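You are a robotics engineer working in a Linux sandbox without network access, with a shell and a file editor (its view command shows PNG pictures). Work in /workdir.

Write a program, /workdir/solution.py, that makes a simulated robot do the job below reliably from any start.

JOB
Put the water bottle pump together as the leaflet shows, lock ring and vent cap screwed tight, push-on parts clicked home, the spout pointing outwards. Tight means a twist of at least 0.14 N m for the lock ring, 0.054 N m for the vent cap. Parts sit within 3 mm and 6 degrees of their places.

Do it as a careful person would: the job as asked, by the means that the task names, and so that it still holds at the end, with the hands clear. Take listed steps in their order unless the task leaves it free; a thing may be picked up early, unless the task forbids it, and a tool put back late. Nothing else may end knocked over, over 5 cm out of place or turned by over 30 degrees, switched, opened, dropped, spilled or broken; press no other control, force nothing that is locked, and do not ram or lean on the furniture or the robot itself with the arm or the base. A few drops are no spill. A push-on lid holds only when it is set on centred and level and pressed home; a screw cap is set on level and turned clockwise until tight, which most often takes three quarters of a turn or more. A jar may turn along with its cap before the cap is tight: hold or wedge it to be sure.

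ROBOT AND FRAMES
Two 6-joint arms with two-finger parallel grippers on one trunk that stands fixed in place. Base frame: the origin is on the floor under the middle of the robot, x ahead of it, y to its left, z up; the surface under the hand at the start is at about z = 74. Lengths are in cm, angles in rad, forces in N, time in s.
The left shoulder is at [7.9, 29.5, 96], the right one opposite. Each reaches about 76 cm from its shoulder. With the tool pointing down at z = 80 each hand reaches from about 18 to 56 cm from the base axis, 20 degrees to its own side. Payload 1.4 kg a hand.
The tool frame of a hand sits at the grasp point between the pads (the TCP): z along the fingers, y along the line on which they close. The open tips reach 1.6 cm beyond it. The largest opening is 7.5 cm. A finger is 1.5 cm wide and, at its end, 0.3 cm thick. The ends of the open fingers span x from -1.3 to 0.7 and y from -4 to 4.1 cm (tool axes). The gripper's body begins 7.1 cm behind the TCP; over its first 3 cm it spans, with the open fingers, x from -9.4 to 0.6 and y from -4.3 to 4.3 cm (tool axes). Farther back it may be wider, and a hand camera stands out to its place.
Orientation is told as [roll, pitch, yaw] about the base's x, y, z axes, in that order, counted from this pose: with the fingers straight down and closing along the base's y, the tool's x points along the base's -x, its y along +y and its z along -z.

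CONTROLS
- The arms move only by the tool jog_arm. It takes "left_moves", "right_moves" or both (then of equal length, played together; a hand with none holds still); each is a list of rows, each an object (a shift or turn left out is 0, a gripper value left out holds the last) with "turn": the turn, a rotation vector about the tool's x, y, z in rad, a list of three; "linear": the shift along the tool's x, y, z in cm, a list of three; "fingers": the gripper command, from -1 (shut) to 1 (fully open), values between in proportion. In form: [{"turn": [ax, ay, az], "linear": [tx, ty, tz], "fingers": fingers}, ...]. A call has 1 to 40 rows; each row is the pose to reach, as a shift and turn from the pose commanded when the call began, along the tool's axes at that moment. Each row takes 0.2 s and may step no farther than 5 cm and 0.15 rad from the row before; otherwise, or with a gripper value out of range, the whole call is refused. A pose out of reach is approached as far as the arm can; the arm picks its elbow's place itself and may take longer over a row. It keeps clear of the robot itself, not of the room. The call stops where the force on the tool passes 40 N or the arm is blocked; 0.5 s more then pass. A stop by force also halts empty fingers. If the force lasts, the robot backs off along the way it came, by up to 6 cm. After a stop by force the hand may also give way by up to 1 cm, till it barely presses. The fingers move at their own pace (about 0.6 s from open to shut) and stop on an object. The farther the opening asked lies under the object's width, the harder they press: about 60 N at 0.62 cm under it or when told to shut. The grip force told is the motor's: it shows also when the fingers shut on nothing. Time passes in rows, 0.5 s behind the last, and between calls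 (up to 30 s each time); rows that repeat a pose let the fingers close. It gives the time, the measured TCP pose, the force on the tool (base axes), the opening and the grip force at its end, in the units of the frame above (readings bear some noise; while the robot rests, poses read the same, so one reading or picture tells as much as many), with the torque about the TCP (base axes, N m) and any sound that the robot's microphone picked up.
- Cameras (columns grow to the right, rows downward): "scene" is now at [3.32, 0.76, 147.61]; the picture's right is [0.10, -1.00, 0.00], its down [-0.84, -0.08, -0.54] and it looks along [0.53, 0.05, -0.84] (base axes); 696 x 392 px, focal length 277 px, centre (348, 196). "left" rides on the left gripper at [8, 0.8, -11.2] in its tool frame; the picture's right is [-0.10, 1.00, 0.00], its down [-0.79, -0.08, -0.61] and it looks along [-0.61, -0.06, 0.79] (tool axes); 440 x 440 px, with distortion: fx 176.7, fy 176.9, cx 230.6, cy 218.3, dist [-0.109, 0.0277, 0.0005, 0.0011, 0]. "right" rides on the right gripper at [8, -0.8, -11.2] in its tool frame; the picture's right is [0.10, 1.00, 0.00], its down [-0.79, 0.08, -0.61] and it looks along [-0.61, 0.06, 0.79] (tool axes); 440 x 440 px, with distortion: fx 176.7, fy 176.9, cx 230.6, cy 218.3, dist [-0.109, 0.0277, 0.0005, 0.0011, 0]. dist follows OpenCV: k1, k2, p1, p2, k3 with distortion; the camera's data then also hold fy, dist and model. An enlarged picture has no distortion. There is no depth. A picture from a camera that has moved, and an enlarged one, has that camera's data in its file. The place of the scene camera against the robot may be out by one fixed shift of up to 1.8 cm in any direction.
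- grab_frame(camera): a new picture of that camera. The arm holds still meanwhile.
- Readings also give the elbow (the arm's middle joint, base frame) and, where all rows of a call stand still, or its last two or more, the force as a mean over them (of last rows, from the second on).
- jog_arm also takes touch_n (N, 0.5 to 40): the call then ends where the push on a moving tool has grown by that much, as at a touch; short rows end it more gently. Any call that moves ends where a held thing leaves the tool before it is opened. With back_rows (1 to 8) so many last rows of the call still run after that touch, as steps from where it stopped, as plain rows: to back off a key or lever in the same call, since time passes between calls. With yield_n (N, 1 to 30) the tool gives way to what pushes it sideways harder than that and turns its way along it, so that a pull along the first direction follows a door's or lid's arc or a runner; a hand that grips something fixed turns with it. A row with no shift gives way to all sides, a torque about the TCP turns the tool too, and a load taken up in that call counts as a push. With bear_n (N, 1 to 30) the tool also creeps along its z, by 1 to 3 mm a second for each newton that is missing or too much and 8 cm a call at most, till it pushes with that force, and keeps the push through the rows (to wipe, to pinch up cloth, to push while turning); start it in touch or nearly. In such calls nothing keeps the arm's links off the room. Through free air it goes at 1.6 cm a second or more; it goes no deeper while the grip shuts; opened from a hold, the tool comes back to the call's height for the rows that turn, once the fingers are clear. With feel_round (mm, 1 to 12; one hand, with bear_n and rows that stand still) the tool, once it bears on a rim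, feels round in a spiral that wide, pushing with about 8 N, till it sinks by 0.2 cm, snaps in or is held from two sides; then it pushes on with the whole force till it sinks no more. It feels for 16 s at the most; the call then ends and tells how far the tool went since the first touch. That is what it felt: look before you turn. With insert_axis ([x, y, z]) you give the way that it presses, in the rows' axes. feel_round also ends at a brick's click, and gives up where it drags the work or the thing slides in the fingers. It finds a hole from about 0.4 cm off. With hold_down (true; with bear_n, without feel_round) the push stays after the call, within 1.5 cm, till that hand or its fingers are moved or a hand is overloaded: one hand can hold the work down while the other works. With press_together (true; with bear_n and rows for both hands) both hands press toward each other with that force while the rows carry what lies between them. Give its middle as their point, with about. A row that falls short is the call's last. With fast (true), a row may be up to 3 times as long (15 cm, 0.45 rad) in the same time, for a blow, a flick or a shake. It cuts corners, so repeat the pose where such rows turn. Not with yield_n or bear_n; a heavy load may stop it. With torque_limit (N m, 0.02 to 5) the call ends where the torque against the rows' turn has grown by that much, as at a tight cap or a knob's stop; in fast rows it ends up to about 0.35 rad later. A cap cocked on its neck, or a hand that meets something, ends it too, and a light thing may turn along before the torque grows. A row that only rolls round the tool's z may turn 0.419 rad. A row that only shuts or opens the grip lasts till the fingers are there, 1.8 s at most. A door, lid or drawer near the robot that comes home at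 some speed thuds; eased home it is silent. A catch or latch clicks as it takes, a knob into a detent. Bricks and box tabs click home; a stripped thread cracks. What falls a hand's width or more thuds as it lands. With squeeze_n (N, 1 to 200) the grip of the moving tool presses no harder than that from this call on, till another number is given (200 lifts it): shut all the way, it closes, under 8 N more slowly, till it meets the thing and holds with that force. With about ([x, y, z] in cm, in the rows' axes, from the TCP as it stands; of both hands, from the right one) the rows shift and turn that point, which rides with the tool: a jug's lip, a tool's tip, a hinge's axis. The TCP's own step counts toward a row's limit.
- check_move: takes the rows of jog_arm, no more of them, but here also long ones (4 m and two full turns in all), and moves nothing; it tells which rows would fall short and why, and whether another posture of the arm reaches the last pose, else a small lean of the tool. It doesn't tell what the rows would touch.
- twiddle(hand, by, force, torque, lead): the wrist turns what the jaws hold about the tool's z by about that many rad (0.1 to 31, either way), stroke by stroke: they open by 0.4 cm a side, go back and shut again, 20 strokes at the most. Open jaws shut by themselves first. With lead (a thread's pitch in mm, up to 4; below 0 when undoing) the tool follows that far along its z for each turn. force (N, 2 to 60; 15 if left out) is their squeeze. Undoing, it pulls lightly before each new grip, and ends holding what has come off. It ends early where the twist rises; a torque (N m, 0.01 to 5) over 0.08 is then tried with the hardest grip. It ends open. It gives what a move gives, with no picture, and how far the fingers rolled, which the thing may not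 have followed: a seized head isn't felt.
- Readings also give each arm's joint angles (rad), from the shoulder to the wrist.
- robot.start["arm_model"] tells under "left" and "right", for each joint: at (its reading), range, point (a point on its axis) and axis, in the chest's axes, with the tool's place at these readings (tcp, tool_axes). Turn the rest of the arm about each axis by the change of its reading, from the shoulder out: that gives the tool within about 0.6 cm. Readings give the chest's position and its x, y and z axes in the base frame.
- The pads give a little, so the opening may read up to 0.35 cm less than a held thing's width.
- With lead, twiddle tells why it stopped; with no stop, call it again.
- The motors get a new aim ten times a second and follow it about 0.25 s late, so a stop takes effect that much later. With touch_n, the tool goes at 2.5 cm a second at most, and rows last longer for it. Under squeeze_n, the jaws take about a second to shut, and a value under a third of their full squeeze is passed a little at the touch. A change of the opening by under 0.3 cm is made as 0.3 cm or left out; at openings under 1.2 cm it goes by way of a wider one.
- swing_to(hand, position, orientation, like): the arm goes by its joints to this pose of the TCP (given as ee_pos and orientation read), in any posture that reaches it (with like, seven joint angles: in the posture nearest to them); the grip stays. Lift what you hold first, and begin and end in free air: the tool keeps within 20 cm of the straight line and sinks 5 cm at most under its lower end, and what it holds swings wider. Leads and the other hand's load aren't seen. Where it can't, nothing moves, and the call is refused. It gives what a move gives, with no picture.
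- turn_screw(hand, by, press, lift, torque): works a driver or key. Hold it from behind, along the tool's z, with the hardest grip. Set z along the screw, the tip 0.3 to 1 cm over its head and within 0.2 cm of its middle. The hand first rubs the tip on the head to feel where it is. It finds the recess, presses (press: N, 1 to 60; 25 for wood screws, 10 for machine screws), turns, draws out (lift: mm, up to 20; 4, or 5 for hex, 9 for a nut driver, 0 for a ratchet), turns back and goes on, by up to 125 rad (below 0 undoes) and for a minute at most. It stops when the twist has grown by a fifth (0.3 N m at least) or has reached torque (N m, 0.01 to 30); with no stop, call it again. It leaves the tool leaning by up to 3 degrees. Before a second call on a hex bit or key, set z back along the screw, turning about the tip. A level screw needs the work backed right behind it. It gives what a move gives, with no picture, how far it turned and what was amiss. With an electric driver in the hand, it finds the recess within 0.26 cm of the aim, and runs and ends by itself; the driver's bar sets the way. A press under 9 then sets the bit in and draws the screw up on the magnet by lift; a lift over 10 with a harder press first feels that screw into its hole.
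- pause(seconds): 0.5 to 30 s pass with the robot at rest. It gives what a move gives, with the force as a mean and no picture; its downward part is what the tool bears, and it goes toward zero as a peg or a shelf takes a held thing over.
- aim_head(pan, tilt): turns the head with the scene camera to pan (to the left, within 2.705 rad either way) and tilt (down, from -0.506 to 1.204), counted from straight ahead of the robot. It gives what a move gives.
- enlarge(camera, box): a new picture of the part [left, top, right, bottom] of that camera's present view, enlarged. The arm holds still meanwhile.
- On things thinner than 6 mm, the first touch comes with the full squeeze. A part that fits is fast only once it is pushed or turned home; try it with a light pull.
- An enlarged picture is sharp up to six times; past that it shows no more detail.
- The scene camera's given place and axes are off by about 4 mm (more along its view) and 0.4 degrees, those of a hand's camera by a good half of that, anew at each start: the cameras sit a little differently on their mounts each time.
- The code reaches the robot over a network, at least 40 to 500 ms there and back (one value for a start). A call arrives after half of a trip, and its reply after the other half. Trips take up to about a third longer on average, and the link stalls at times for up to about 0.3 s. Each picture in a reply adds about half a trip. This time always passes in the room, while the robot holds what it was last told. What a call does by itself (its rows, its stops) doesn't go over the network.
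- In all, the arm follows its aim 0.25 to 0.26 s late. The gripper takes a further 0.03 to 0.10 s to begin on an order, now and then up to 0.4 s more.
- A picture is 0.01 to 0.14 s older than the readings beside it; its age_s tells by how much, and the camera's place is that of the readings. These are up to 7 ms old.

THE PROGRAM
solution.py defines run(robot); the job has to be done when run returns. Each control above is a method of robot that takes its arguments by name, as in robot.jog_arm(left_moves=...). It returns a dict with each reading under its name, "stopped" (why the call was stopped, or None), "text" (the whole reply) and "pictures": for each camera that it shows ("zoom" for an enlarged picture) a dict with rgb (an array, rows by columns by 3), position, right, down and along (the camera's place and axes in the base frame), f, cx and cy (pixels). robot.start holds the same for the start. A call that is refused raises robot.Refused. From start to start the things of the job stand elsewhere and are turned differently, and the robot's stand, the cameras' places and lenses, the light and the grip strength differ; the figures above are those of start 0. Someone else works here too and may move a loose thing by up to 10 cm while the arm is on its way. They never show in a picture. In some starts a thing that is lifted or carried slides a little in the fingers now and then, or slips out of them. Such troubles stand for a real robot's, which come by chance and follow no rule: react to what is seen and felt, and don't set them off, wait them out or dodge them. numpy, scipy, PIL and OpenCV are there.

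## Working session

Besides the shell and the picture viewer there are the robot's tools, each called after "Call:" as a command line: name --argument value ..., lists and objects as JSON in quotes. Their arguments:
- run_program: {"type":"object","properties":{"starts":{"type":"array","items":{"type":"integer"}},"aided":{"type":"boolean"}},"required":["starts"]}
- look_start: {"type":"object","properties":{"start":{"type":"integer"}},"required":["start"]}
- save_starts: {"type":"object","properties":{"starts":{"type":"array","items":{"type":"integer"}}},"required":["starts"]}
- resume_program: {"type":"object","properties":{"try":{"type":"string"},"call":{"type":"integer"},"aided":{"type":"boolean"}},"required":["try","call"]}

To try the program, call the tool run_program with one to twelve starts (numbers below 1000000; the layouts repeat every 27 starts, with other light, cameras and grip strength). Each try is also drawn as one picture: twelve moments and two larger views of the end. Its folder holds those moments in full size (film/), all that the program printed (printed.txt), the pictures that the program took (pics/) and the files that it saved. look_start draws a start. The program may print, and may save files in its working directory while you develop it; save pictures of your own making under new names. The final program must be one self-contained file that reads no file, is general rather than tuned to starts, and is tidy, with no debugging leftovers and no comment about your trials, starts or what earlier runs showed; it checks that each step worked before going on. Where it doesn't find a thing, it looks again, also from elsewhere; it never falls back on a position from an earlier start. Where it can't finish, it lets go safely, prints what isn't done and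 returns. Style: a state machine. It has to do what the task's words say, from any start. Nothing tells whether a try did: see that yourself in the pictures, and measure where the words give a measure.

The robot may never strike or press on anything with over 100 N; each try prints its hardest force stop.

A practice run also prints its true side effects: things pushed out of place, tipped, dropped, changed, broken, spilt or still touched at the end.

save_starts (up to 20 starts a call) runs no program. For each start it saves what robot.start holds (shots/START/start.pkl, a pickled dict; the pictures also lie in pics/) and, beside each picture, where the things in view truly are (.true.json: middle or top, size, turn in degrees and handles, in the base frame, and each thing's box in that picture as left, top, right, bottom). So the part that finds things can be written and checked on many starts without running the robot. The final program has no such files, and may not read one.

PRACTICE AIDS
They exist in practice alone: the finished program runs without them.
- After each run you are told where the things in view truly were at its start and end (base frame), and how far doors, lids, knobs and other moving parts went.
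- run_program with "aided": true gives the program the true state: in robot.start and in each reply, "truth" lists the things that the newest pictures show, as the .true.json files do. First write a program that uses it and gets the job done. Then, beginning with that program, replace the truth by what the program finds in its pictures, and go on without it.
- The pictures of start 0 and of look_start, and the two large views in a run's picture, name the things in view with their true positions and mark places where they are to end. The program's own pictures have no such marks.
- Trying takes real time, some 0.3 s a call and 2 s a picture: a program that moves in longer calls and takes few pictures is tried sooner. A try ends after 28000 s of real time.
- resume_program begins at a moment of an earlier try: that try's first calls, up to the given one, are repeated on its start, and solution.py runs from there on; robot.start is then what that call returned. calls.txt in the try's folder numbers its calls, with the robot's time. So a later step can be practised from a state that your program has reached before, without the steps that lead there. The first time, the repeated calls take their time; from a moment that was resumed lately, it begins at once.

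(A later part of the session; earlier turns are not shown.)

View /workdir/tmp/m.png

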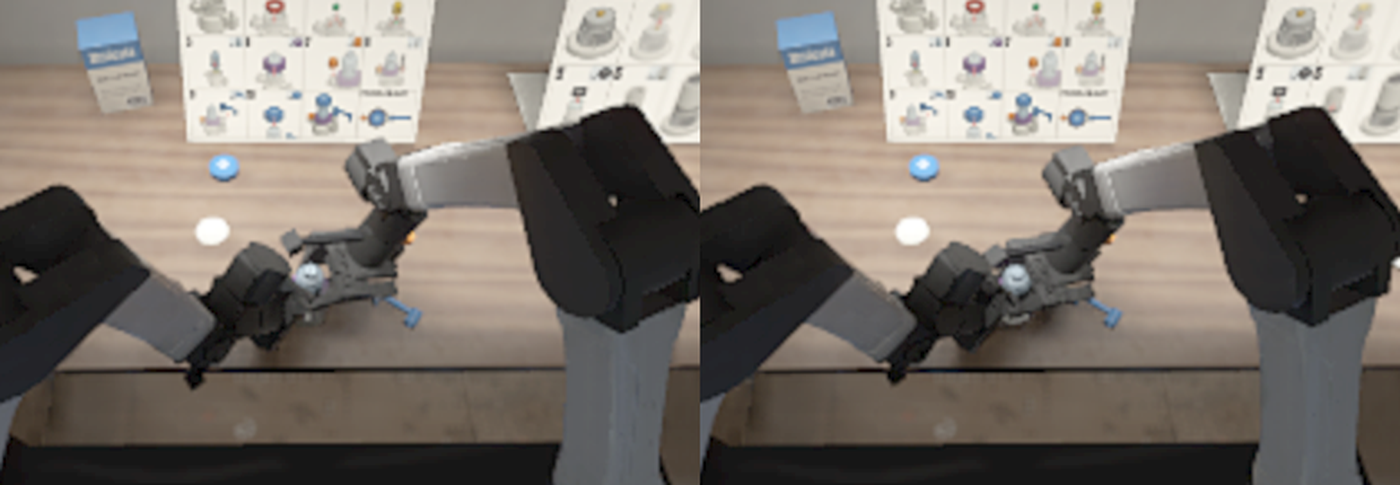

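```bash
cd /workdir && wc -l src/* exp/dev.py && cat src/a_geometry.py src/c_parts.py
```

```text
   102 src/a_geometry.py
   161 src/b_shapes.py
   140 src/c_parts.py
   141 src/d_fit.py
    65 src/e_chain.py
   143 src/f_belief.py
   295 src/g_arm.py
   340 src/h_sight.py
   142 src/i_plan.py
   215 src/j_hands.py
   260 src/k_bench.py
   216 src/l_fit.py
   157 src/m_job.py
   114 exp/dev.py
  2491 total
import re

import cv2
import numpy as np
from scipy import ndimage
from scipy.spatial import ConvexHull
from scipy.spatial.distance import cdist
from scipy.spatial.transform import Rotation

# ---------------------------------------------------------------- geometry
# Lengths are in cm and angles in rad. A pose is a 4 x 4 matrix.

EX, EY, EZ = np.eye(3)
DOWN = np.diag([-1.0, 1.0, -1.0])      # tool axes with the fingers straight down
TABLE = 74.0


def norm(v):
    return float(np.sqrt(np.dot(v, v)))


def unit(v):
    return np.asarray(v, float) / max(norm(v), 1e-12)


def cross(a, b):
    return np.array([a[1] * b[2] - a[2] * b[1], a[2] * b[0] - a[0] * b[2], a[0] * b[1] - a[1] * b[0]])


def rot(v):
    """The rotation matrix of a rotation vector."""
    return cv2.Rodrigues(np.array(v, float))[0]


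def rotvec(R):
    s = 0.5 * np.array([R[2, 1] - R[1, 2], R[0, 2] - R[2, 0], R[1, 0] - R[0, 1]])
    c = 0.5 * (R[0, 0] + R[1, 1] + R[2, 2] - 1)
    if c < -0.9:
        return Rotation.from_matrix(R[:3, :3]).as_rotvec()
    return unit(s) * np.arctan2(norm(s), c)


def swing(a, b):
    """The shortest rotation that takes direction a to direction b."""
    c = cross(a, b)
    return rot(unit(c) * np.arctan2(norm(c), np.dot(a, b)))


def pose(t=(0, 0, 0), R=None):
    T = np.eye(4)
    T[:3, 3] = t
    if R is not None:
        T[:3, :3] = R
    return T


def inv(T):
    return pose(-T[:3, :3].T @ T[:3, 3], T[:3, :3].T)


def apply(T, points):
    return np.asarray(points, float) @ T[:3, :3].T + T[:3, 3]


def nudged(T, d):
    """T shifted by d[:3] and turned about its own origin by d[3:], both in the outer frame."""
    return pose(T[:3, 3] + d[:3], rot(d[3:]) @ T[:3, :3])


def gap(A, B):
    """The shift and turn that take pose B to pose A."""
    return np.r_[A[:3, 3] - B[:3, 3], rotvec(A[:3, :3] @ B[:3, :3].T)]


def lifted(T, height):
    return pose(T[:3, 3] + height * EZ, T[:3, :3])


def heading(angle):
    return np.array([np.cos(angle), np.sin(angle), 0.0])


def azimuth(v):
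    return float(np.arctan2(v[1], v[0]))


def wrap(angle):
    return (angle + np.pi) % (2 * np.pi) - np.pi


def angle_between(a, b):
    return float(np.arctan2(norm(cross(a, b)), np.dot(a, b)))


def tool_axes(yaw, lean=0.0):
    """Tool axes turned by yaw about the vertical, the fingertips then leant away from the camera's side."""
    return rot(heading(yaw - np.pi / 2) * lean) @ rot(EZ * yaw) @ DOWN


def tool_yaw(T):
    return azimuth(T[:3, 1]) - np.pi / 2



# ---------------------------------------------------------------- the parts of the pump
# A part's frame has its origin in the middle of its foot and z up as it sits in the pump.
# The body's x runs along its outlet arm, the spout's x along its tube.

OUTLET, VENT = 5.03, -4.83
DISH_FLOOR = 0.4
NECK, PUMP_TOP = 5.79, 12.0     # the heights of the body's rim and of the bellows' stem
TUBE = 2.02 * EZ        # where the spout's tube meets its axis
TIPPED = rot(EY * np.pi / 2)


class Kind:
    """What is known of a part beforehand.

    colour: log(red / green) and log(blue / green), less those of the table top.
    bulk: upright cylinders (x, foot, top, radius) that enclose it.
    width, hold, squeeze: the grip's width, the height of the TCP over its foot, and the grip's force.
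    seat: its place in the body's frame. entry: the height over that at which it is set on.
    facing: the hand's yaws in the body's frame that keep clear of the pump, each with its leeway.
    brace: the end of the pump (1 outlet, -1 vent) that the other hand holds meanwhile; lean keeps clear of that hand.
    thread: how far it sinks while it is screwed on.
    lying: its other resting poses.
    """

    def __init__(self, name, colour, shape, bulk, width, hold, squeeze=30, seat=(0, 0, 0), entry=0.0,
                 facing=((0, np.pi),), brace=0, lean=0.0, thread=0.0, lying=(), round_=True):
        self.name, self.colour, self.shape, self.bulk = name, np.array(colour), shape, np.array(bulk, float)
        self.width, self.hold, self.squeeze, self.seat, self.entry = width, hold, squeeze, pose(seat), entry
        self.facing, self.brace, self.lean, self.thread = facing, brace, lean, thread
        self.lying, self.round = list(lying), round_
        rim = np.array([heading(a) for a in np.arange(12) * np.pi / 6])
        self.skin = np.vstack([r * rim + (x, 0, z) for x, z0, z1, r in bulk
                               for z in np.linspace(z0, z1, 2 + int((z1 - z0) / 1.5))])
        self.middle = (self.skin.min(0) + self.skin.max(0)) / 2
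        self.radius = np.linalg.norm(self.skin - self.middle, axis=1).max()
        self.height, self.across = self.skin[:, 2].max(), np.ptp(self.skin[:, 1])

    def allows(self, yaw):
        return any(abs(wrap(yaw - middle)) <= leeway for middle, leeway in self.facing)


def on_side(height, slope=0.0):
    return pose(height * EZ, rot(EY * slope) @ TIPPED)


def on_head(height):
    return pose(height * EZ, DOWN)


BODY = Kind(
    "pump body", (-0.165, 0.115),
    [Turned([(0, 0, 0), (3.42, 0, .5), (3.22, 2.57, 1), (2.47, 3.39, .6), (2.47, 5.68, .5), (2.4, 5.79, .5),
             (2.16, 5.79, .3), (2.09, 5.67, .7), (2.09, 3.96, .7), (.84, 3.96, .7), (.84, 5.39, 1), (.69, 5.39, .6),
             (.44, 5.08, 1), (.44, 3, 0), (0, 3, 0)]),
     Turned([(.46, 3.37, .4), (.46, 4.59, .5), (.32, 4.8, .5), (0, 4.8, 0)], pose(OUTLET * EX)),
     Turned([(.36, 3.16, .2), (.36, 4.2, .2), (.28, 4.32, .4), (0, 4.32, 0)], pose(VENT * EX), outline=0.3),
     *rounded_bar(2, 5.9, .88, 1.39, 3.37, .3), *rounded_bar(-2, -5.59, .77, 1.78, 3.16, .3)],
    [(0, 0, 2.9, 3.4), (0, 2.9, 5.8, 2.47), (3.9, 1.4, 3.4, .9), (OUTLET, 1.4, 3.4, 1), (OUTLET, 3.4, 4.8, .46),
     (-3.8, 1.8, 3.2, .8), (VENT, 1.8, 3.2, .9), (VENT, 3.2, 4.4, .4)],
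    width=4.9, hold=5.6, facing=((0, 0.3), (np.pi, 0.3)), round_=False)
SEAL = Kind(
    "seal ring", (0.55, -0.05),
    [Turned([(1.2, 0, 0), (1.9, 0, .2), (2, .1, .5), (2, .7, .8), (1.9, .8, .4), (1.2, .8, .4), (1.1, .7, .8),
             (1.1, .1, .6), (1.2, 0, 0)])],
    [(0, 0, .8, 2)], width=4.0, hold=1.85, squeeze=3, seat=(0, 0, 4.0), entry=1.6)
BALL = Kind(
    "valve ball", (-0.55, -0.08), [Ball((0, 0, .8), .8)],
    [(0, 0, 1.6, .8)], width=1.6, hold=1.95, squeeze=12, seat=(0, 0, 5.01))
DISH = Kind(
    "dish", (-0.17, 0.11),
    [Turned([(0, 0, 0), (1.9, 0, 0), (2.7, .92, .7), (2.6, 1.05, .7), (0, DISH_FLOOR, 0)], outline=0)],
    [(0, 0, 1.05, 2.7)], width=5.4, hold=2.0)
CAGE = Kind(
    "valve cage", (-0.02, -0.57),
    [Turned([(.9, 0, 0), (1.29, 0, .6), (1.29, .8, .4), (1.2, .81, 0), (1.2, 2.19, 0), (1.29, 2.2, .4),
             (1.29, 2.5, .3), (1.2, 2.6, .8), (0, 2.6, 0)])],
    [(0, 0, 2.6, 1.3)], width=2.58, hold=3.1, seat=(0, 0, 4.85), entry=0.6, lying=[on_side(1.29), on_head(2.6)])
BELLOWS = Kind(
    "bellows", (-0.28, 0.225),
    [Turned([(0, 0, 0), (2.01, 0, .5), (2.01, .96, 1), (1.3, .97, 0),
             *[corner for i in range(6) for corner in ((1.3, 1.13 + .81 * i, 0), (1.86, 1.535 + .81 * i, .6))],
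             (1.59, 5.99, .5), (.9, 6.2, .6), (.9, 7, .8), (.72, 7.2, .6), (0, 7.2, 0)])],
    [(0, 0, 1, 2.02), (0, 1, 6, 1.86), (0, 6, 7.2, .9)],
    width=3.7, hold=3.7, squeeze=12, seat=(0, 0, 4.8), entry=2.3, lying=[on_side(2.03, 0.035)])
RING = Kind(
    "lock ring", (0.11, 0.52),
    [Turned([(2.5, 0, 0), (2.9, 0, .5), (2.9, 1.78, 0), (2.835, 1.88, 1), (1.91, 1.88, 1), (1.91, 1.55, .5),
             (2.5, 1.54, 0), (2.5, 0, 0)], outline=0.6)],
    [(0, 0, 1.9, 2.9)], width=5.8, hold=2.15, squeeze=60, seat=(0, 0, 4.36), entry=4.3,
    brace=1, thread=0.9, lying=[on_side(2.9), on_head(1.88)])
CAP = Kind(
    "vent cap", (0.23, -0.37),
    [Turned([(0, 0, 0), (1.1, 0, .5), (1.1, 1.5, 0), (1.05, 1.6, 1), (0, 1.6, 0)], outline=0.6)],
    [(0, 0, 1.6, 1.1)], width=2.2, hold=2.05, seat=(VENT, 0, 3.2), entry=0.7,
    facing=((np.pi, 0.55),), brace=1, lean=-0.2, thread=0.4, lying=[on_side(1.1), on_head(1.6)])
PIPE = Kind(
    "riser pipe", (-0.17, 0.12),
    [Turned([(0, 1.4, 0), (.49, 1.39, 0), (.49, .1, .4), (.6, 0, .5), (.955, 0, 1), (.955, 1.6, .6), (.705, 1.8, .8),
             (.705, 4.8, .8), (.465, 4.81, .3), (.465, 5.8, .4), (.31, 6, .6), (0, 6, 0)])],
    [(0, 0, 1.7, .96), (0, 1.7, 4.8, .71), (0, 4.8, 6, .47)],
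    width=1.41, hold=4.9, seat=(OUTLET, 0, 3.38), entry=0.9, facing=((0, 0.7),), brace=-1,
    lying=[on_side(1.08, 0.078)])
SPOUT = Kind(
    "spout", (-0.45, 0.42),
    [Turned([(0, 1.4, 0), (.48, 1.39, 0), (.48, .15, .3), (.62, 0, .5), (.955, 0, 1), (.955, 2.62, .6),
             (.71, 2.82, .5), (0, 2.82, 0)]),
     Turned([(.5, 0, 0), (.5, 6.05, 0)], pose(TUBE, TIPPED)),
     Turned([(0, 0, 0), (.52, 0, 1), (.61, 2.38, .3), (.44, 2.64, .5), (0, 2.64, 0)], pose(6.05 * EX))],
    [(0, 0, 2.82, .96), (1.7, 1.5, 2.5, .5), (3, 1.5, 2.5, .5), (4.4, 1.5, 2.5, .5), (6.05, 0, 2.64, .6)],
    width=1.91, hold=2.3, seat=(OUTLET, 0, 8.18), entry=0.8, brace=-1, lean=0.14, round_=False,
    lying=[pose(0.955 * EZ, rot(EY * 0.057) @ rot(EX * s * np.pi / 2)) for s in (1, -1)])
TOP = Kind(
    "press top", (-0.62, 0.485),
    [Turned([(0, 0, 0), (2.6, 0, .6), (2.6, 1.5, 1), (2.1, 1.95, .6), (.85, 1.95, 1), (.68, 1.95, 1), (.28, 1.95, 1),
             (0, 1.95, 0)])],
    [(0, 0, 1.95, 2.6)], width=5.2, hold=1.9, seat=(0, 0, 11.0), entry=0.5,
    facing=((0, 0.8), (np.pi, 0.8)), lying=[on_side(2.6), on_head(1.95)])
STEPS = [SEAL, BALL, CAGE, BELLOWS, RING, CAP, PIPE, SPOUT, TOP]


# ---------------------------------------------------------------- the hand, in its tool frame

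OPENING = 7.5
TIP = 1.6
FINGER = np.array([(1.45, -0.55, 0.3), (0.4, -1.5, 0.48), (-1.25, -2.8, 0.76), (-3, -5.2, 1.4), (-4.4, -7.5, 1.95),
                   (-5.4, -9.4, 2.35), (-6.5, -9.4, 2.35)])     # z, far edge in x, thickness
FINGER_EDGE = 0.7                                               # the edge on the camera's side
FINGERTIPS = [Wire([(-2.74, s * 3.8, -1.23), (-.52, s * 3.75, 1.37), (.64, s * 3.75, 1.37), (.64, s * 4.01, 1.37),
                    (.64, s * 4.49, -1.25), (.64, s * 5.17, -3.2)]) for s in (-1, 1)]
FINGER_HULLS = {s: [Hull([(x, s * y, z + 0.05) for z, far, thick in rows for x in (far - 0.07, FINGER_EDGE + 0.03)
                          for y in (-0.05, thick + 0.07)]) for rows in (FINGER[:3], FINGER[2:])] for s in (-1, 1)}
PALM = [Hull([(x, y, z) for x in (-9.4, 0.7) for y in (-4.2, 4.2) for z in (-8.5, -6.1)])]
FINGER_BEADS = np.array([(x, t / 2, min(z + 0.15, TIP - t / 2), t / 2) for z, far, t in FINGER[:-1]
                         for x in np.linspace(far + t / 2, FINGER_EDGE - t / 2, 2 + int(-far / 1.3))])
HAND_BEADS = np.array([*[(x, y, -7.4, 1.3) for x in (-8.2, -5.7, -3.2, -0.6) for y in (-3, 0, 3)],
                       (-4.4, 0, -10.5, 3.2), (-4.4, 0, -13.5, 3.2), (-8.2, 0, -9.5, 1.5), (-4.4, 0, -16.6, 4.2),
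                       (1, 0, -11, 0.7), (3, 0, -11, 0.7), (5, 0, -11, 0.7)])
BULKY_BEADS = len(HAND_BEADS) + 10      # those of the hand, its camera and the arm's links
```

```bash
cd /workdir && cat src/e_chain.py src/f_belief.py src/g_arm.py
```

```text
# ---------------------------------------------------------------- kinematics

REAL_JOINTS = [0, 1, 3, 4, 5, 6]


class Chain:
    """An arm as the robot describes it: a turret, three parallel joints, a wrist and a roll."""

    def __init__(self, start, side):
        model = start["arm_model"][side]
        chest = pose(start["chest position"], np.array(start["chest axes"]).T)
        self.low, self.high = np.array(model["range"])[REAL_JOINTS].T
        self.points = apply(chest, np.array(model["point"])[REAL_JOINTS])
        self.axes = np.array([unit(chest[:3, :3] @ model["axis"][j]) for j in REAL_JOINTS])
        self.tool = chest @ pose(model["tcp"], Rotation.from_matrix(np.array(model["tool_axes"]).T).as_matrix())
        self.tool, self.points, self.axes = self.unfold(-np.array(model["at"])[REAL_JOINTS])
        self.wrist = self.points[4] + self.axes[4] * ((self.points[5] - self.points[4]) @ self.axes[4])
        self.wrist_in_tool = apply(inv(self.tool), self.wrist)
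        self.links = np.diff([complex(p[2], p[0]) for p in (*self.points[1:4], self.wrist)])

    def unfold(self, q):
        """The tool's pose, and a point on each joint's axis with its direction."""
        R, t, points, axes = np.eye(3), np.zeros(3), [], []
        for p, a, angle in zip(self.points, self.axes, q):
            points.append(R @ p + t)
            axes.append(R @ a)
            R = R @ rot(a * angle)
            t = points[-1] - R @ p
        return pose(t, R) @ self.tool, np.array(points), np.array(axes)

    def forward(self, q):
        return self.unfold(q)[0]

    def jacobian(self, q, point):
        """How the joints shift and turn a point that rides with the tool."""
        _, points, axes = self.unfold(q)
        return np.vstack([np.cross(axes, point - points).T, axes.T])

    def inverse(self, T):
        """The joint angles for a tool pose, elbow up and ranges unchecked; None beyond the arm's length."""
        base, (upper, fore, last) = self.points[0], self.links
        w = apply(T, self.wrist_in_tool) - base
        turret = azimuth(w)
        R = rot(-turret * EZ) @ T[:3, :3]
        pitch = np.arctan2(R[0, 2], R[2, 2])
        bend = np.arccos(np.clip(R[:, 2] @ self.tool[:3, 2], -1, 1))
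        roll = rotvec(rot(-bend * self.axes[4]) @ rot(-pitch * EY) @ R @ self.tool[:3, :3].T) @ self.axes[5]
        shoulder = self.points[1] - base
        d = complex(w[2] - shoulder[2], np.hypot(w[0], w[1]) - shoulder[0]) - last * np.exp(1j * pitch)
        c = (abs(d) ** 2 - abs(upper) ** 2 - abs(fore) ** 2) / (2 * abs(upper) * abs(fore))
        if abs(c) > 1:
            return None
        elbow = np.arccos(c) - np.angle(fore / upper)
        lift = np.angle(d / (upper + fore * np.exp(1j * elbow)))
        return np.array([turret * self.axes[0, 2], lift, elbow, wrap(pitch - lift - elbow), bend, roll])

    def bend(self, q):
        """How far the elbow is from being straight; a nearly straight arm can't be set finely."""
        return q[2] + np.angle(self.links[1] / self.links[0])

    def room(self, q):
        """How far the joints are from their ends."""
        return min((q - self.low).min(), (self.high - q).min(), self.bend(q) / 2)


# ---------------------------------------------------------------- what is believed about the scene

def lever(origin, point):
    """How a shift and a turn about origin appear at point."""
    x, y, z = point - origin
    A = np.eye(6)
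    A[:3, 3:] = [[0, z, -y], [-z, 0, x], [y, -x, 0]]
    return A


def twice(R):
    A = np.zeros((6, 6))
    A[:3, :3] = A[3:, 3:] = R
    return A


def variance(*sigmas):
    return np.diag(np.square(np.hstack(sigmas)))


class Belief:
    """A Kalman filter over the errors of the arms, the scene camera and the parts' poses.

    Each owner of errors has correct(step), and terms(point), which tells how they move that point."""

    def __init__(self):
        self.slots, self.cov = {}, np.zeros((0, 0))

    def start(self, owner, cov):
        if owner not in self.slots:
            self.slots[owner] = np.arange(len(cov)) + len(self.cov)
            self.cov = np.pad(self.cov, (0, len(cov)))
        self.fade(owner, np.zeros(len(cov)), cov)

    def fade(self, owner, keep, noise):
        slot = self.slots[owner]
        self.cov[slot] *= keep[:, None]
        self.cov[:, slot] *= keep
        self.cov[np.ix_(slot, slot)] += noise

    def rows(self, thing, against, point):
        """How all errors show in the pose of one thing against another."""
        H = np.zeros((6, len(self.cov)))
        for sign, source in ((1, thing), (-1, against)):
            for owner, block in source.terms(point):
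                H[:, self.slots[owner]] += sign * block
        return H

    def update(self, H, info, pull):
        """Takes in a measurement, given by its information matrix and that times its residual."""
        PH = self.cov @ H.T
        gain = PH @ np.linalg.inv(np.eye(6) + info @ H @ PH)
        step = gain @ pull
        self.cov -= gain @ info @ PH.T
        self.cov = (self.cov + self.cov.T) / 2
        for owner, slot in self.slots.items():
            owner.correct(step[slot])


class Part:
    """A part and its pose: on the table, or in the frame of the hand or the body that carries it."""

    def __init__(self, kind, belief):
        self.kind, self.belief = kind, belief
        self.local, self.parent, self.fitted = None, None, []

    @property
    def pose(self):
        return self.local if self.parent is None else self.parent.pose @ self.local

    @property
    def known(self):
        return self.local is not None and getattr(self.parent, "known", True)

    @property
    def loose(self):
        """Whether it stands about, on the table or on the pump, neither carried nor counted as fitted."""
        on_part = isinstance(self.parent, Part) and self.parent.loose and self not in self.parent.fitted
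        return self.local is not None and (self.parent is None or on_part)

    @property
    def middle(self):
        return apply(self.pose, self.kind.middle)

    @property
    def upright(self):
        return self.pose[2, 2] > 0.97

    def put(self, T, parent, cov):
        self.attach(T if parent is None else inv(parent.pose) @ T, parent, cov)

    def attach(self, local, parent, cov):
        self.forget()
        self.parent, self.local = parent, local
        self.belief.start(self, cov)

    def forget(self):
        if isinstance(self.parent, Part) and self in self.parent.fitted:
            self.parent.fitted.remove(self)
        self.parent = self.local = None

    def rest(self, T, within=0.3):
        """Stands or lies on the table at about T."""
        exact = 0.003 if abs(T[2, 2]) > 0.97 else 0.02
        self.put(T, None, variance(within, within, 3 * exact + 0.02, exact, exact, min(within / 5, 0.3)))

    def loosen(self, cov):
        self.belief.fade(self, np.ones(6), cov)

    def correct(self, step):
        if self.local is not None:
            self.local = nudged(self.local, step)

    def terms(self, point):
        block = lever(self.pose[:3, 3], point)
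        if self.parent is None:
            return [(self, block)]
        return [(self, block @ twice(self.parent.pose[:3, :3])), *self.parent.terms(point)]

    def members(self):
        """Its kind and the kinds of the parts fitted to it, with their poses in its frame."""
        return [(self.kind, np.eye(4))] + [(part.kind, part.local) for part in self.fitted]

    def bears(self, kind):
        return any(part.kind is kind for part in self.fitted)

    def shapes(self):
        return [(kind.shape, at) for kind, at in self.members()]

    def skin(self):
        return np.vstack([apply(at, kind.skin) for kind, at in self.members()])

    def columns(self):
        """Upright columns (x, y, radius, top) that cover it."""
        T = self.pose
        if not self.upright:
            p = apply(T, self.skin())
            return np.c_[p[:, :2], np.full(len(p), 0.2), p[:, 2]]
        tops = np.vstack([np.c_[apply(T @ at, np.c_[k.bulk[:, 0], 0 * k.bulk[:, 0], k.bulk[:, 2]]), k.bulk[:, 3]]
                          for k, at in self.members()])
        return tops[:, [0, 1, 3, 2]]


# ---------------------------------------------------------------- moving an arm
# The joints are soft springs with friction: a joint comes to rest a lag short of its aim.
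# All moves are therefore made in joint space, with the aim led by that lag.

STIFFNESS = np.array([80, 80, 80, 10, 10, 10]) * 100.0          # N cm / rad
RUN_UP = np.array([0.008, 0.04, 0.018, 0.025, 0.025, 0.025])    # a joint is set finely from this far back
EASE = np.array([0.003, 0, 0.008, 0.017, 0.009, 0.008])         # and then its aim is eased off, so that it stays
HOVER = 0.03                                                    # the shoulder's turn for the last descent
LAG = np.array([[7, 29, 11, 25, 20, 15], [7, 29, 23, 25, 20, 15]]) / 1000      # going back, going forward
SLACK = np.array([0.0008, 0.0008, 0.001, 0.002, 0.002, 0.002])


class Setback(Exception):
    """Something didn't go as planned, and the step has to be taken up again."""


class Link:
    """The robot; every reply updates both arms, and a click that is heard is noted."""

    def __init__(self, robot):
        self.robot, self.arms, self.clicked = robot, [], False

    def call(self, name, **arguments):
        reply = getattr(self.robot, name)(**arguments)
        if "left_ee_pos" in reply:
            self.clicked |= bool(re.search("heard:.*(snap|click)", reply["text"]))
            for arm in self.arms:
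                arm.read(reply)
        return reply


class Arm:
    """An arm with its gripper and camera. q are the joints as read, aim as commanded, pose is the true tool pose."""

    def __init__(self, link, side, belief):
        start = link.robot.start
        self.link, self.side, self.belief, self.chain = link, side, belief, Chain(start, side)
        self.sign = 1 if side == "left" else -1
        self.way = np.array([1, 1, 1, -1, 1, 1])
        self.lag = LAG.copy()
        # Joint offsets, backlash, sag, passing slack, the base's pose and the tool's.
        self.errors = np.r_[np.zeros(6), [-0.002, -0.001, -0.001, -0.004, -0.004, -0.004], np.zeros(21)]
        belief.start(self, variance([0.03] * 6, [0.002] * 6, [0.006] * 3, SLACK, [0.4] * 3, [0.008] * 3,
                                    [0.25] * 3, [0.006] * 3))
        self.q = self.aim = np.array(start[side + "_joint angles"])[REAL_JOINTS]
        self.read(start)
        self.aim, self.strain, self.aim_known = self.q.copy(), np.zeros(6), True
        self.load, self.grasp, self.held_width, self.mount_error = None, None, 0.0, np.eye(4)
        self.lens = {key: value for key, value in start["pictures"][side].items() if key != "rgb"}
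        self.mount, self.wood = inv(self.reading) @ camera_frame(self.lens), np.zeros(3)
        self.home = np.array([-0.35, -0.15, 1.75, 1.2, np.pi / 2, 0])
        link.arms.append(self)

    # ------------------------------------------------------------ where it is

    def read(self, reply):
        def own(name):
            return np.array(reply[f"{self.side}_{name}"], float)
        self.reading = pose(own("ee_pos"), Rotation.from_euler("xyz", own("orientation")).as_matrix() @ DOWN)
        q = self.chain.inverse(self.reading)
        coarse = own("joint angles")[REAL_JOINTS]
        q = coarse if q is None or abs(q - coarse).max() > 0.02 else q
        keep = np.ones(len(self.errors))
        keep[15:21] = np.exp(-np.sqrt(abs(q - self.q)))
        self.errors *= keep
        self.belief.fade(self, keep, variance(np.zeros(15), SLACK * np.sqrt(1 - keep[15:21] ** 2), np.zeros(12)))
        self.q, self.width, self.grip_force = q, float(own("width")), float(own("grip_force"))
        self.wrench = np.r_[own("ft_force"), 100 * own("ft_torque")]

    def joint_terms(self, q, play):
        """How the first 21 errors turn the joints."""
        pitch = np.cumsum(q[1:4])
        arms = np.sin(pitch + np.angle(self.chain.links)) * (1, 1, 0.8)
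        sag = np.zeros((6, 3))
        sag[1:4] = np.diag(np.cumsum(arms[::-1])[::-1])
        return np.c_[np.eye(6), np.diag(play), sag, np.eye(6)]

    def ends(self):
        base = pose(self.chain.points[0])
        return nudged(base, self.errors[21:27]) @ inv(base), nudged(np.eye(4), self.errors[27:])

    @property
    def play(self):
        return np.tanh((self.aim - self.q) / 0.006)

    def pose_at(self, q, play=None):
        base, tool = self.ends()
        return base @ self.chain.forward(q + self.joint_terms(q, self.way if play is None else play) @ self.errors[:21]) @ tool

    @property
    def pose(self):
        return self.pose_at(self.q, self.play)

    def joints_for(self, T, room=0.06):
        """The joints, as read, that put the tool at T; None if it can't get there."""
        base, tool = self.ends()
        q = self.chain.inverse(inv(base) @ T @ inv(tool))
        if q is not None:
            q = q - self.joint_terms(q, self.way) @ self.errors[:21]
            if self.chain.room(q) >= room:
                return q
        return None

    def terms(self, point):
        T = self.pose
        joints = self.chain.jacobian(self.q + self.errors[:6], point) @ self.joint_terms(self.q, self.play)
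        return [(self, np.c_[joints, lever(self.chain.points[0], point), lever(T[:3, 3], point) @ twice(T[:3, :3])])]

    def correct(self, step):
        self.errors += step

    def believed(self, told=None):
        """Where the hand's camera truly is, given where the robot says it is."""
        return self.pose @ inv(self.mount_error) @ (self.mount if told is None else inv(self.reading) @ told)

    def beads(self, q=None, width=None, own_view=False):
        """Spheres that cover the arm: the fingers first, then the hand and the links."""
        q, width = self.q if q is None else q, self.width if width is None else width
        T, points, _ = self.chain.unfold(q + self.joint_terms(q, self.way) @ self.errors[:21])
        base, tool = self.ends()
        fingers = FINGER_BEADS + (0, width / 2, 0, 0)
        lens = np.zeros((0, 4)) if own_view else [np.r_[self.mount[:3, 3], 1.8]]
        hand = np.vstack([fingers, fingers * (1, -1, 1, 1), HAND_BEADS, lens])
        links = [np.r_[points[i] + s * (points[i + 1] - points[i]), 4.2] for i in (1, 2) for s in (0.25, 0.5, 0.75, 1)]
        links = np.array([*links, np.r_[points[4], 3.8]])
        return np.vstack([np.c_[apply(base @ T @ tool, hand[:, :3]), hand[:, 3]],
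                          np.c_[apply(base, links[:, :3]), links[:, 3]]])

    def screens(self, own_view):
        """The arm as shapes that hide things from a camera."""
        T = self.pose
        rest = self.beads(own_view=own_view)[2 * len(FINGER_BEADS) + 12:]
        return [*[(FINGER_HULLS[s], T @ pose(s * self.width / 2 * EY)) for s in (-1, 1)], (PALM, T),
                ([Beads(rest)], np.eye(4))]

    # ------------------------------------------------------------ commands

    def send(self, aims, width=None, **options):
        """Takes the aim through these joint angles, a row or more for each. Tells why it stopped, if it did."""
        path, last = [], self.aim
        for aim in aims:
            step = gap(self.chain.forward(aim), self.chain.forward(last))
            count = 1 + int(max(norm(step[:3]) / 3.6, norm(step[3:]) / 0.125, abs(aim - last).max() / 0.14))
            path += [last + (aim - last) * (i + 1) / count for i in range(count)]
            last = aim
        fingers = {} if width is None else {"fingers": float(np.clip(2 * width / OPENING - 1, -1, 1))}
        for first in range(0, len(path), 40):
            back = inv(self.chain.forward(self.aim))
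            poses = [back @ self.chain.forward(aim) for aim in path[first:first + 40]]
            rows = [{"linear": T[:3, 3].tolist(), "turn": rotvec(T[:3, :3]).tolist(), **fingers} for T in poses]
            self.aim = path[first:first + 40][-1].copy()
            reply = self.link.call("jog_arm", **{self.side + "_moves": rows}, **options)
            short = re.search(r"short by ([\d.]+) cm and ([\d.]+) rad", reply["text"])
            trouble = reply["stopped"] or (short and (float(short[1]) > 0.3 or float(short[2]) > 0.12) and short[0])
            if trouble:
                self.aim, self.aim_known = self.q + self.strain / 2, False
                return trouble
        return None

    def run(self, aims, width=None, **options):
        trouble = self.send(aims, width, **options)
        if trouble:
            raise Setback(f"the {self.side} arm stopped: {trouble}")

    def lead(self, way):
        """The lag of each joint when it goes that way."""
        return np.where(way > 0, self.lag[1], -self.lag[0]) * (way != 0)

    def learn_lag(self, aim, way):
        for j in np.flatnonzero(way):
            at = int(way[j] > 0), j
            self.lag[at] += 0.6 * (np.clip((aim[j] - self.q[j]) * way[j], 0, 2 * LAG[at]) - self.lag[at])

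    def follow(self, path, width=None, strains=None, **options):
        """Takes the joints themselves through these angles; strains are their deflections by a push."""
        aims, last = [], self.q
        lead = np.clip(self.aim - self.q - self.strain, -self.lag[0] - 0.005, self.lag[1] + 0.005)
        for q, strain in zip(path, strains or [np.zeros(6)] * len(path)):
            going = abs(q - last) > 0.002
            lead = np.where(going, self.lead(np.sign(q - last)), lead)
            if abs(q - last).max() > 0.12:
                aims.append(last + lead + 0.15 * (q - last))
            aims.append(q + lead + strain)
            last, self.strain = q, strain
        self.run(aims, width, **options)

    def strain_for(self, q, point, force):
        """The deflection of the joints that pushes down at point with this force."""
        return -force * self.chain.jacobian(q + self.errors[:6], point)[2] / STIFFNESS

    def find_aim(self):
        """After a stop the commanded pose is unknown; a move to an absolute pose, in free air, settles it."""
        if not self.aim_known:
            T = self.chain.forward(self.q)
            self.aim, self.strain = self.q.copy(), np.zeros(6)
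            self.link.call("swing_to", hand=self.side, position=T[:3, 3].tolist(), like=np.insert(self.q, 2, 0).tolist(),
                           orientation=Rotation.from_matrix(T[:3, :3] @ DOWN).as_euler("xyz").tolist())
            self.aim_known = True

    def line(self, T, step=1.2):
        """The joints along the straight way from here to T; None if part of it is out of reach."""
        here = self.pose
        d = gap(T, here)
        count = 1 + int(max(norm(d[:3]) / step, norm(d[3:]) / 0.1))
        path = [self.joints_for(nudged(here, d * (i + 1) / count), room=0.03) for i in range(count)]
        return None if any(q is None for q in path) else path

    def slide_to(self, T, width=None, step=1.2, **options):
        path = self.line(T, step)
        if path is None:
            raise Setback(f"the {self.side} arm can't go straight there")
        self.follow(path, width, **options)

    def set_joints(self, target, chosen):
        """Sets the chosen joints finely: each steps back and comes up from its usual side."""
        way = self.way * chosen
        behind = (target - self.q) * way > np.minimum(RUN_UP, 0.025)
        back = np.where(behind, self.q + self.lead(way), target - way * RUN_UP + self.lead(-way))
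        back = np.where(chosen, back, self.aim)
        end = np.where(chosen, target + self.lead(way), self.aim)
        self.run([back, back, back, (back + end) / 2, end, end, end, end - way * EASE])
        self.learn_lag(end, way)

    def nearest(self, T, point, chosen, weights):
        """The joints that come nearest to T when only the chosen ones turn, and the weighted miss at point."""
        local, q = apply(inv(T), point), self.q.copy()
        play = np.where(chosen, self.way, self.play)
        for _ in range(4):
            here = self.pose_at(q, play)
            miss = weights * np.r_[point - apply(here, local), gap(T, here)[3:]]
            J = weights[:, None] * self.chain.jacobian(q + self.errors[:6], apply(here, local))[:, chosen]
            q[chosen] += np.linalg.lstsq(J, miss, rcond=None)[0]
        return q, miss

    def hover(self, T, point, within=0.08, tilt=0.02, turn=0.05, height=HOVER):
        """Stands so that the shoulder alone, coming down, takes the tool to T. Tells if it had to move."""
        weights = 1 / np.array([within, within, within, tilt, tilt, turn])
        for attempt in range(7):
            for joints, enough in (([1], 1.0), ([0, 1, 3], 0.7), ([0, 1, 3, 4, 5], 0.7), (range(6), np.inf)):
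                chosen = np.isin(range(6), joints)
                q, miss = self.nearest(T, point, chosen, weights)
                if max(norm(miss[:3]), norm(miss[3:5]), abs(miss[5])) < enough * (1 + 0.1 * attempt):
                    break
            q[1] -= height
            chosen &= abs(q - self.q) > 0.0004
            chosen[1] = abs(q[1] - self.q[1]) > 0.3 * height
            if not chosen.any():
                return attempt > 0
            self.set_joints(q, chosen)
        return True

    def descend(self, T, point):
        """Comes down from hovering, by the shoulder alone, till point is at its height or touches."""
        shoulder = np.arange(6) == 1

        def missing():
            return self.nearest(T, point, shoulder, np.array([0, 0, 1, 0, 0, 0]))[0][1] - self.q[1]

        end = np.where(shoulder, self.q + missing() + max(self.lag[1, 1], 0.024), self.aim)
        self.run([(self.aim + end) / 2, end])
        for _ in range(2):
            if missing() > 0.003:
                self.run([self.aim + shoulder * (missing() + 0.002)])

    def sink(self, T, point, depth):
        """Goes straight down the line of T by depth, by the shoulder and the wrist alone."""
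        top = apply(self.pose @ inv(T), point)[2] - point[2]
        moving, weights = np.isin(range(6), [1, 3]), np.array([1, 1, 3, 0, 0, 0])
        heights = top - np.linspace(0, depth, 1 + int(np.ceil(depth / 0.3)))[1:]
        self.follow([self.nearest(lifted(T, h), point + h * EZ, moving, weights)[0] for h in heights])

    def bear(self, point, force):
        """Pushes straight down at point, from where it is, and keeps pushing."""
        rest = self.q + self.lead(self.way) * (0, 1, 0, 0.5, 0, 0)
        self.strain = self.strain_for(self.q, point, force)
        self.run([rest + share * self.strain for share in (0.2, 0.4, 0.6, 0.8, 0.9, 1, 1, 1)])

    def relax(self, width=None):
        strain, self.strain = self.strain, np.zeros(6)
        self.run([self.q + share * strain for share in (0.7, 0.35, 0)], width)

    def circle(self, centre, lean, yaws, press=0.0):
        """Turns the hand through these yaws, its fingertips round centre, pressing down meanwhile."""
        path = [self.joints_for(tip_at(centre, tool_axes(yaw, lean)), 0.03) for yaw in yaws]
        if any(q is None for q in path):
            raise Setback(f"the {self.side} arm can't turn there")
        self.follow(path, strains=[self.strain_for(q, centre, press * min(1, (i + 1) / 2)) for i, q in enumerate(path)])

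    def open(self, width):
        self.run([self.aim] * 2, min(width, OPENING))

    def shut(self, force):
        self.run([self.aim] * 3, 0, squeeze_n=force)
```

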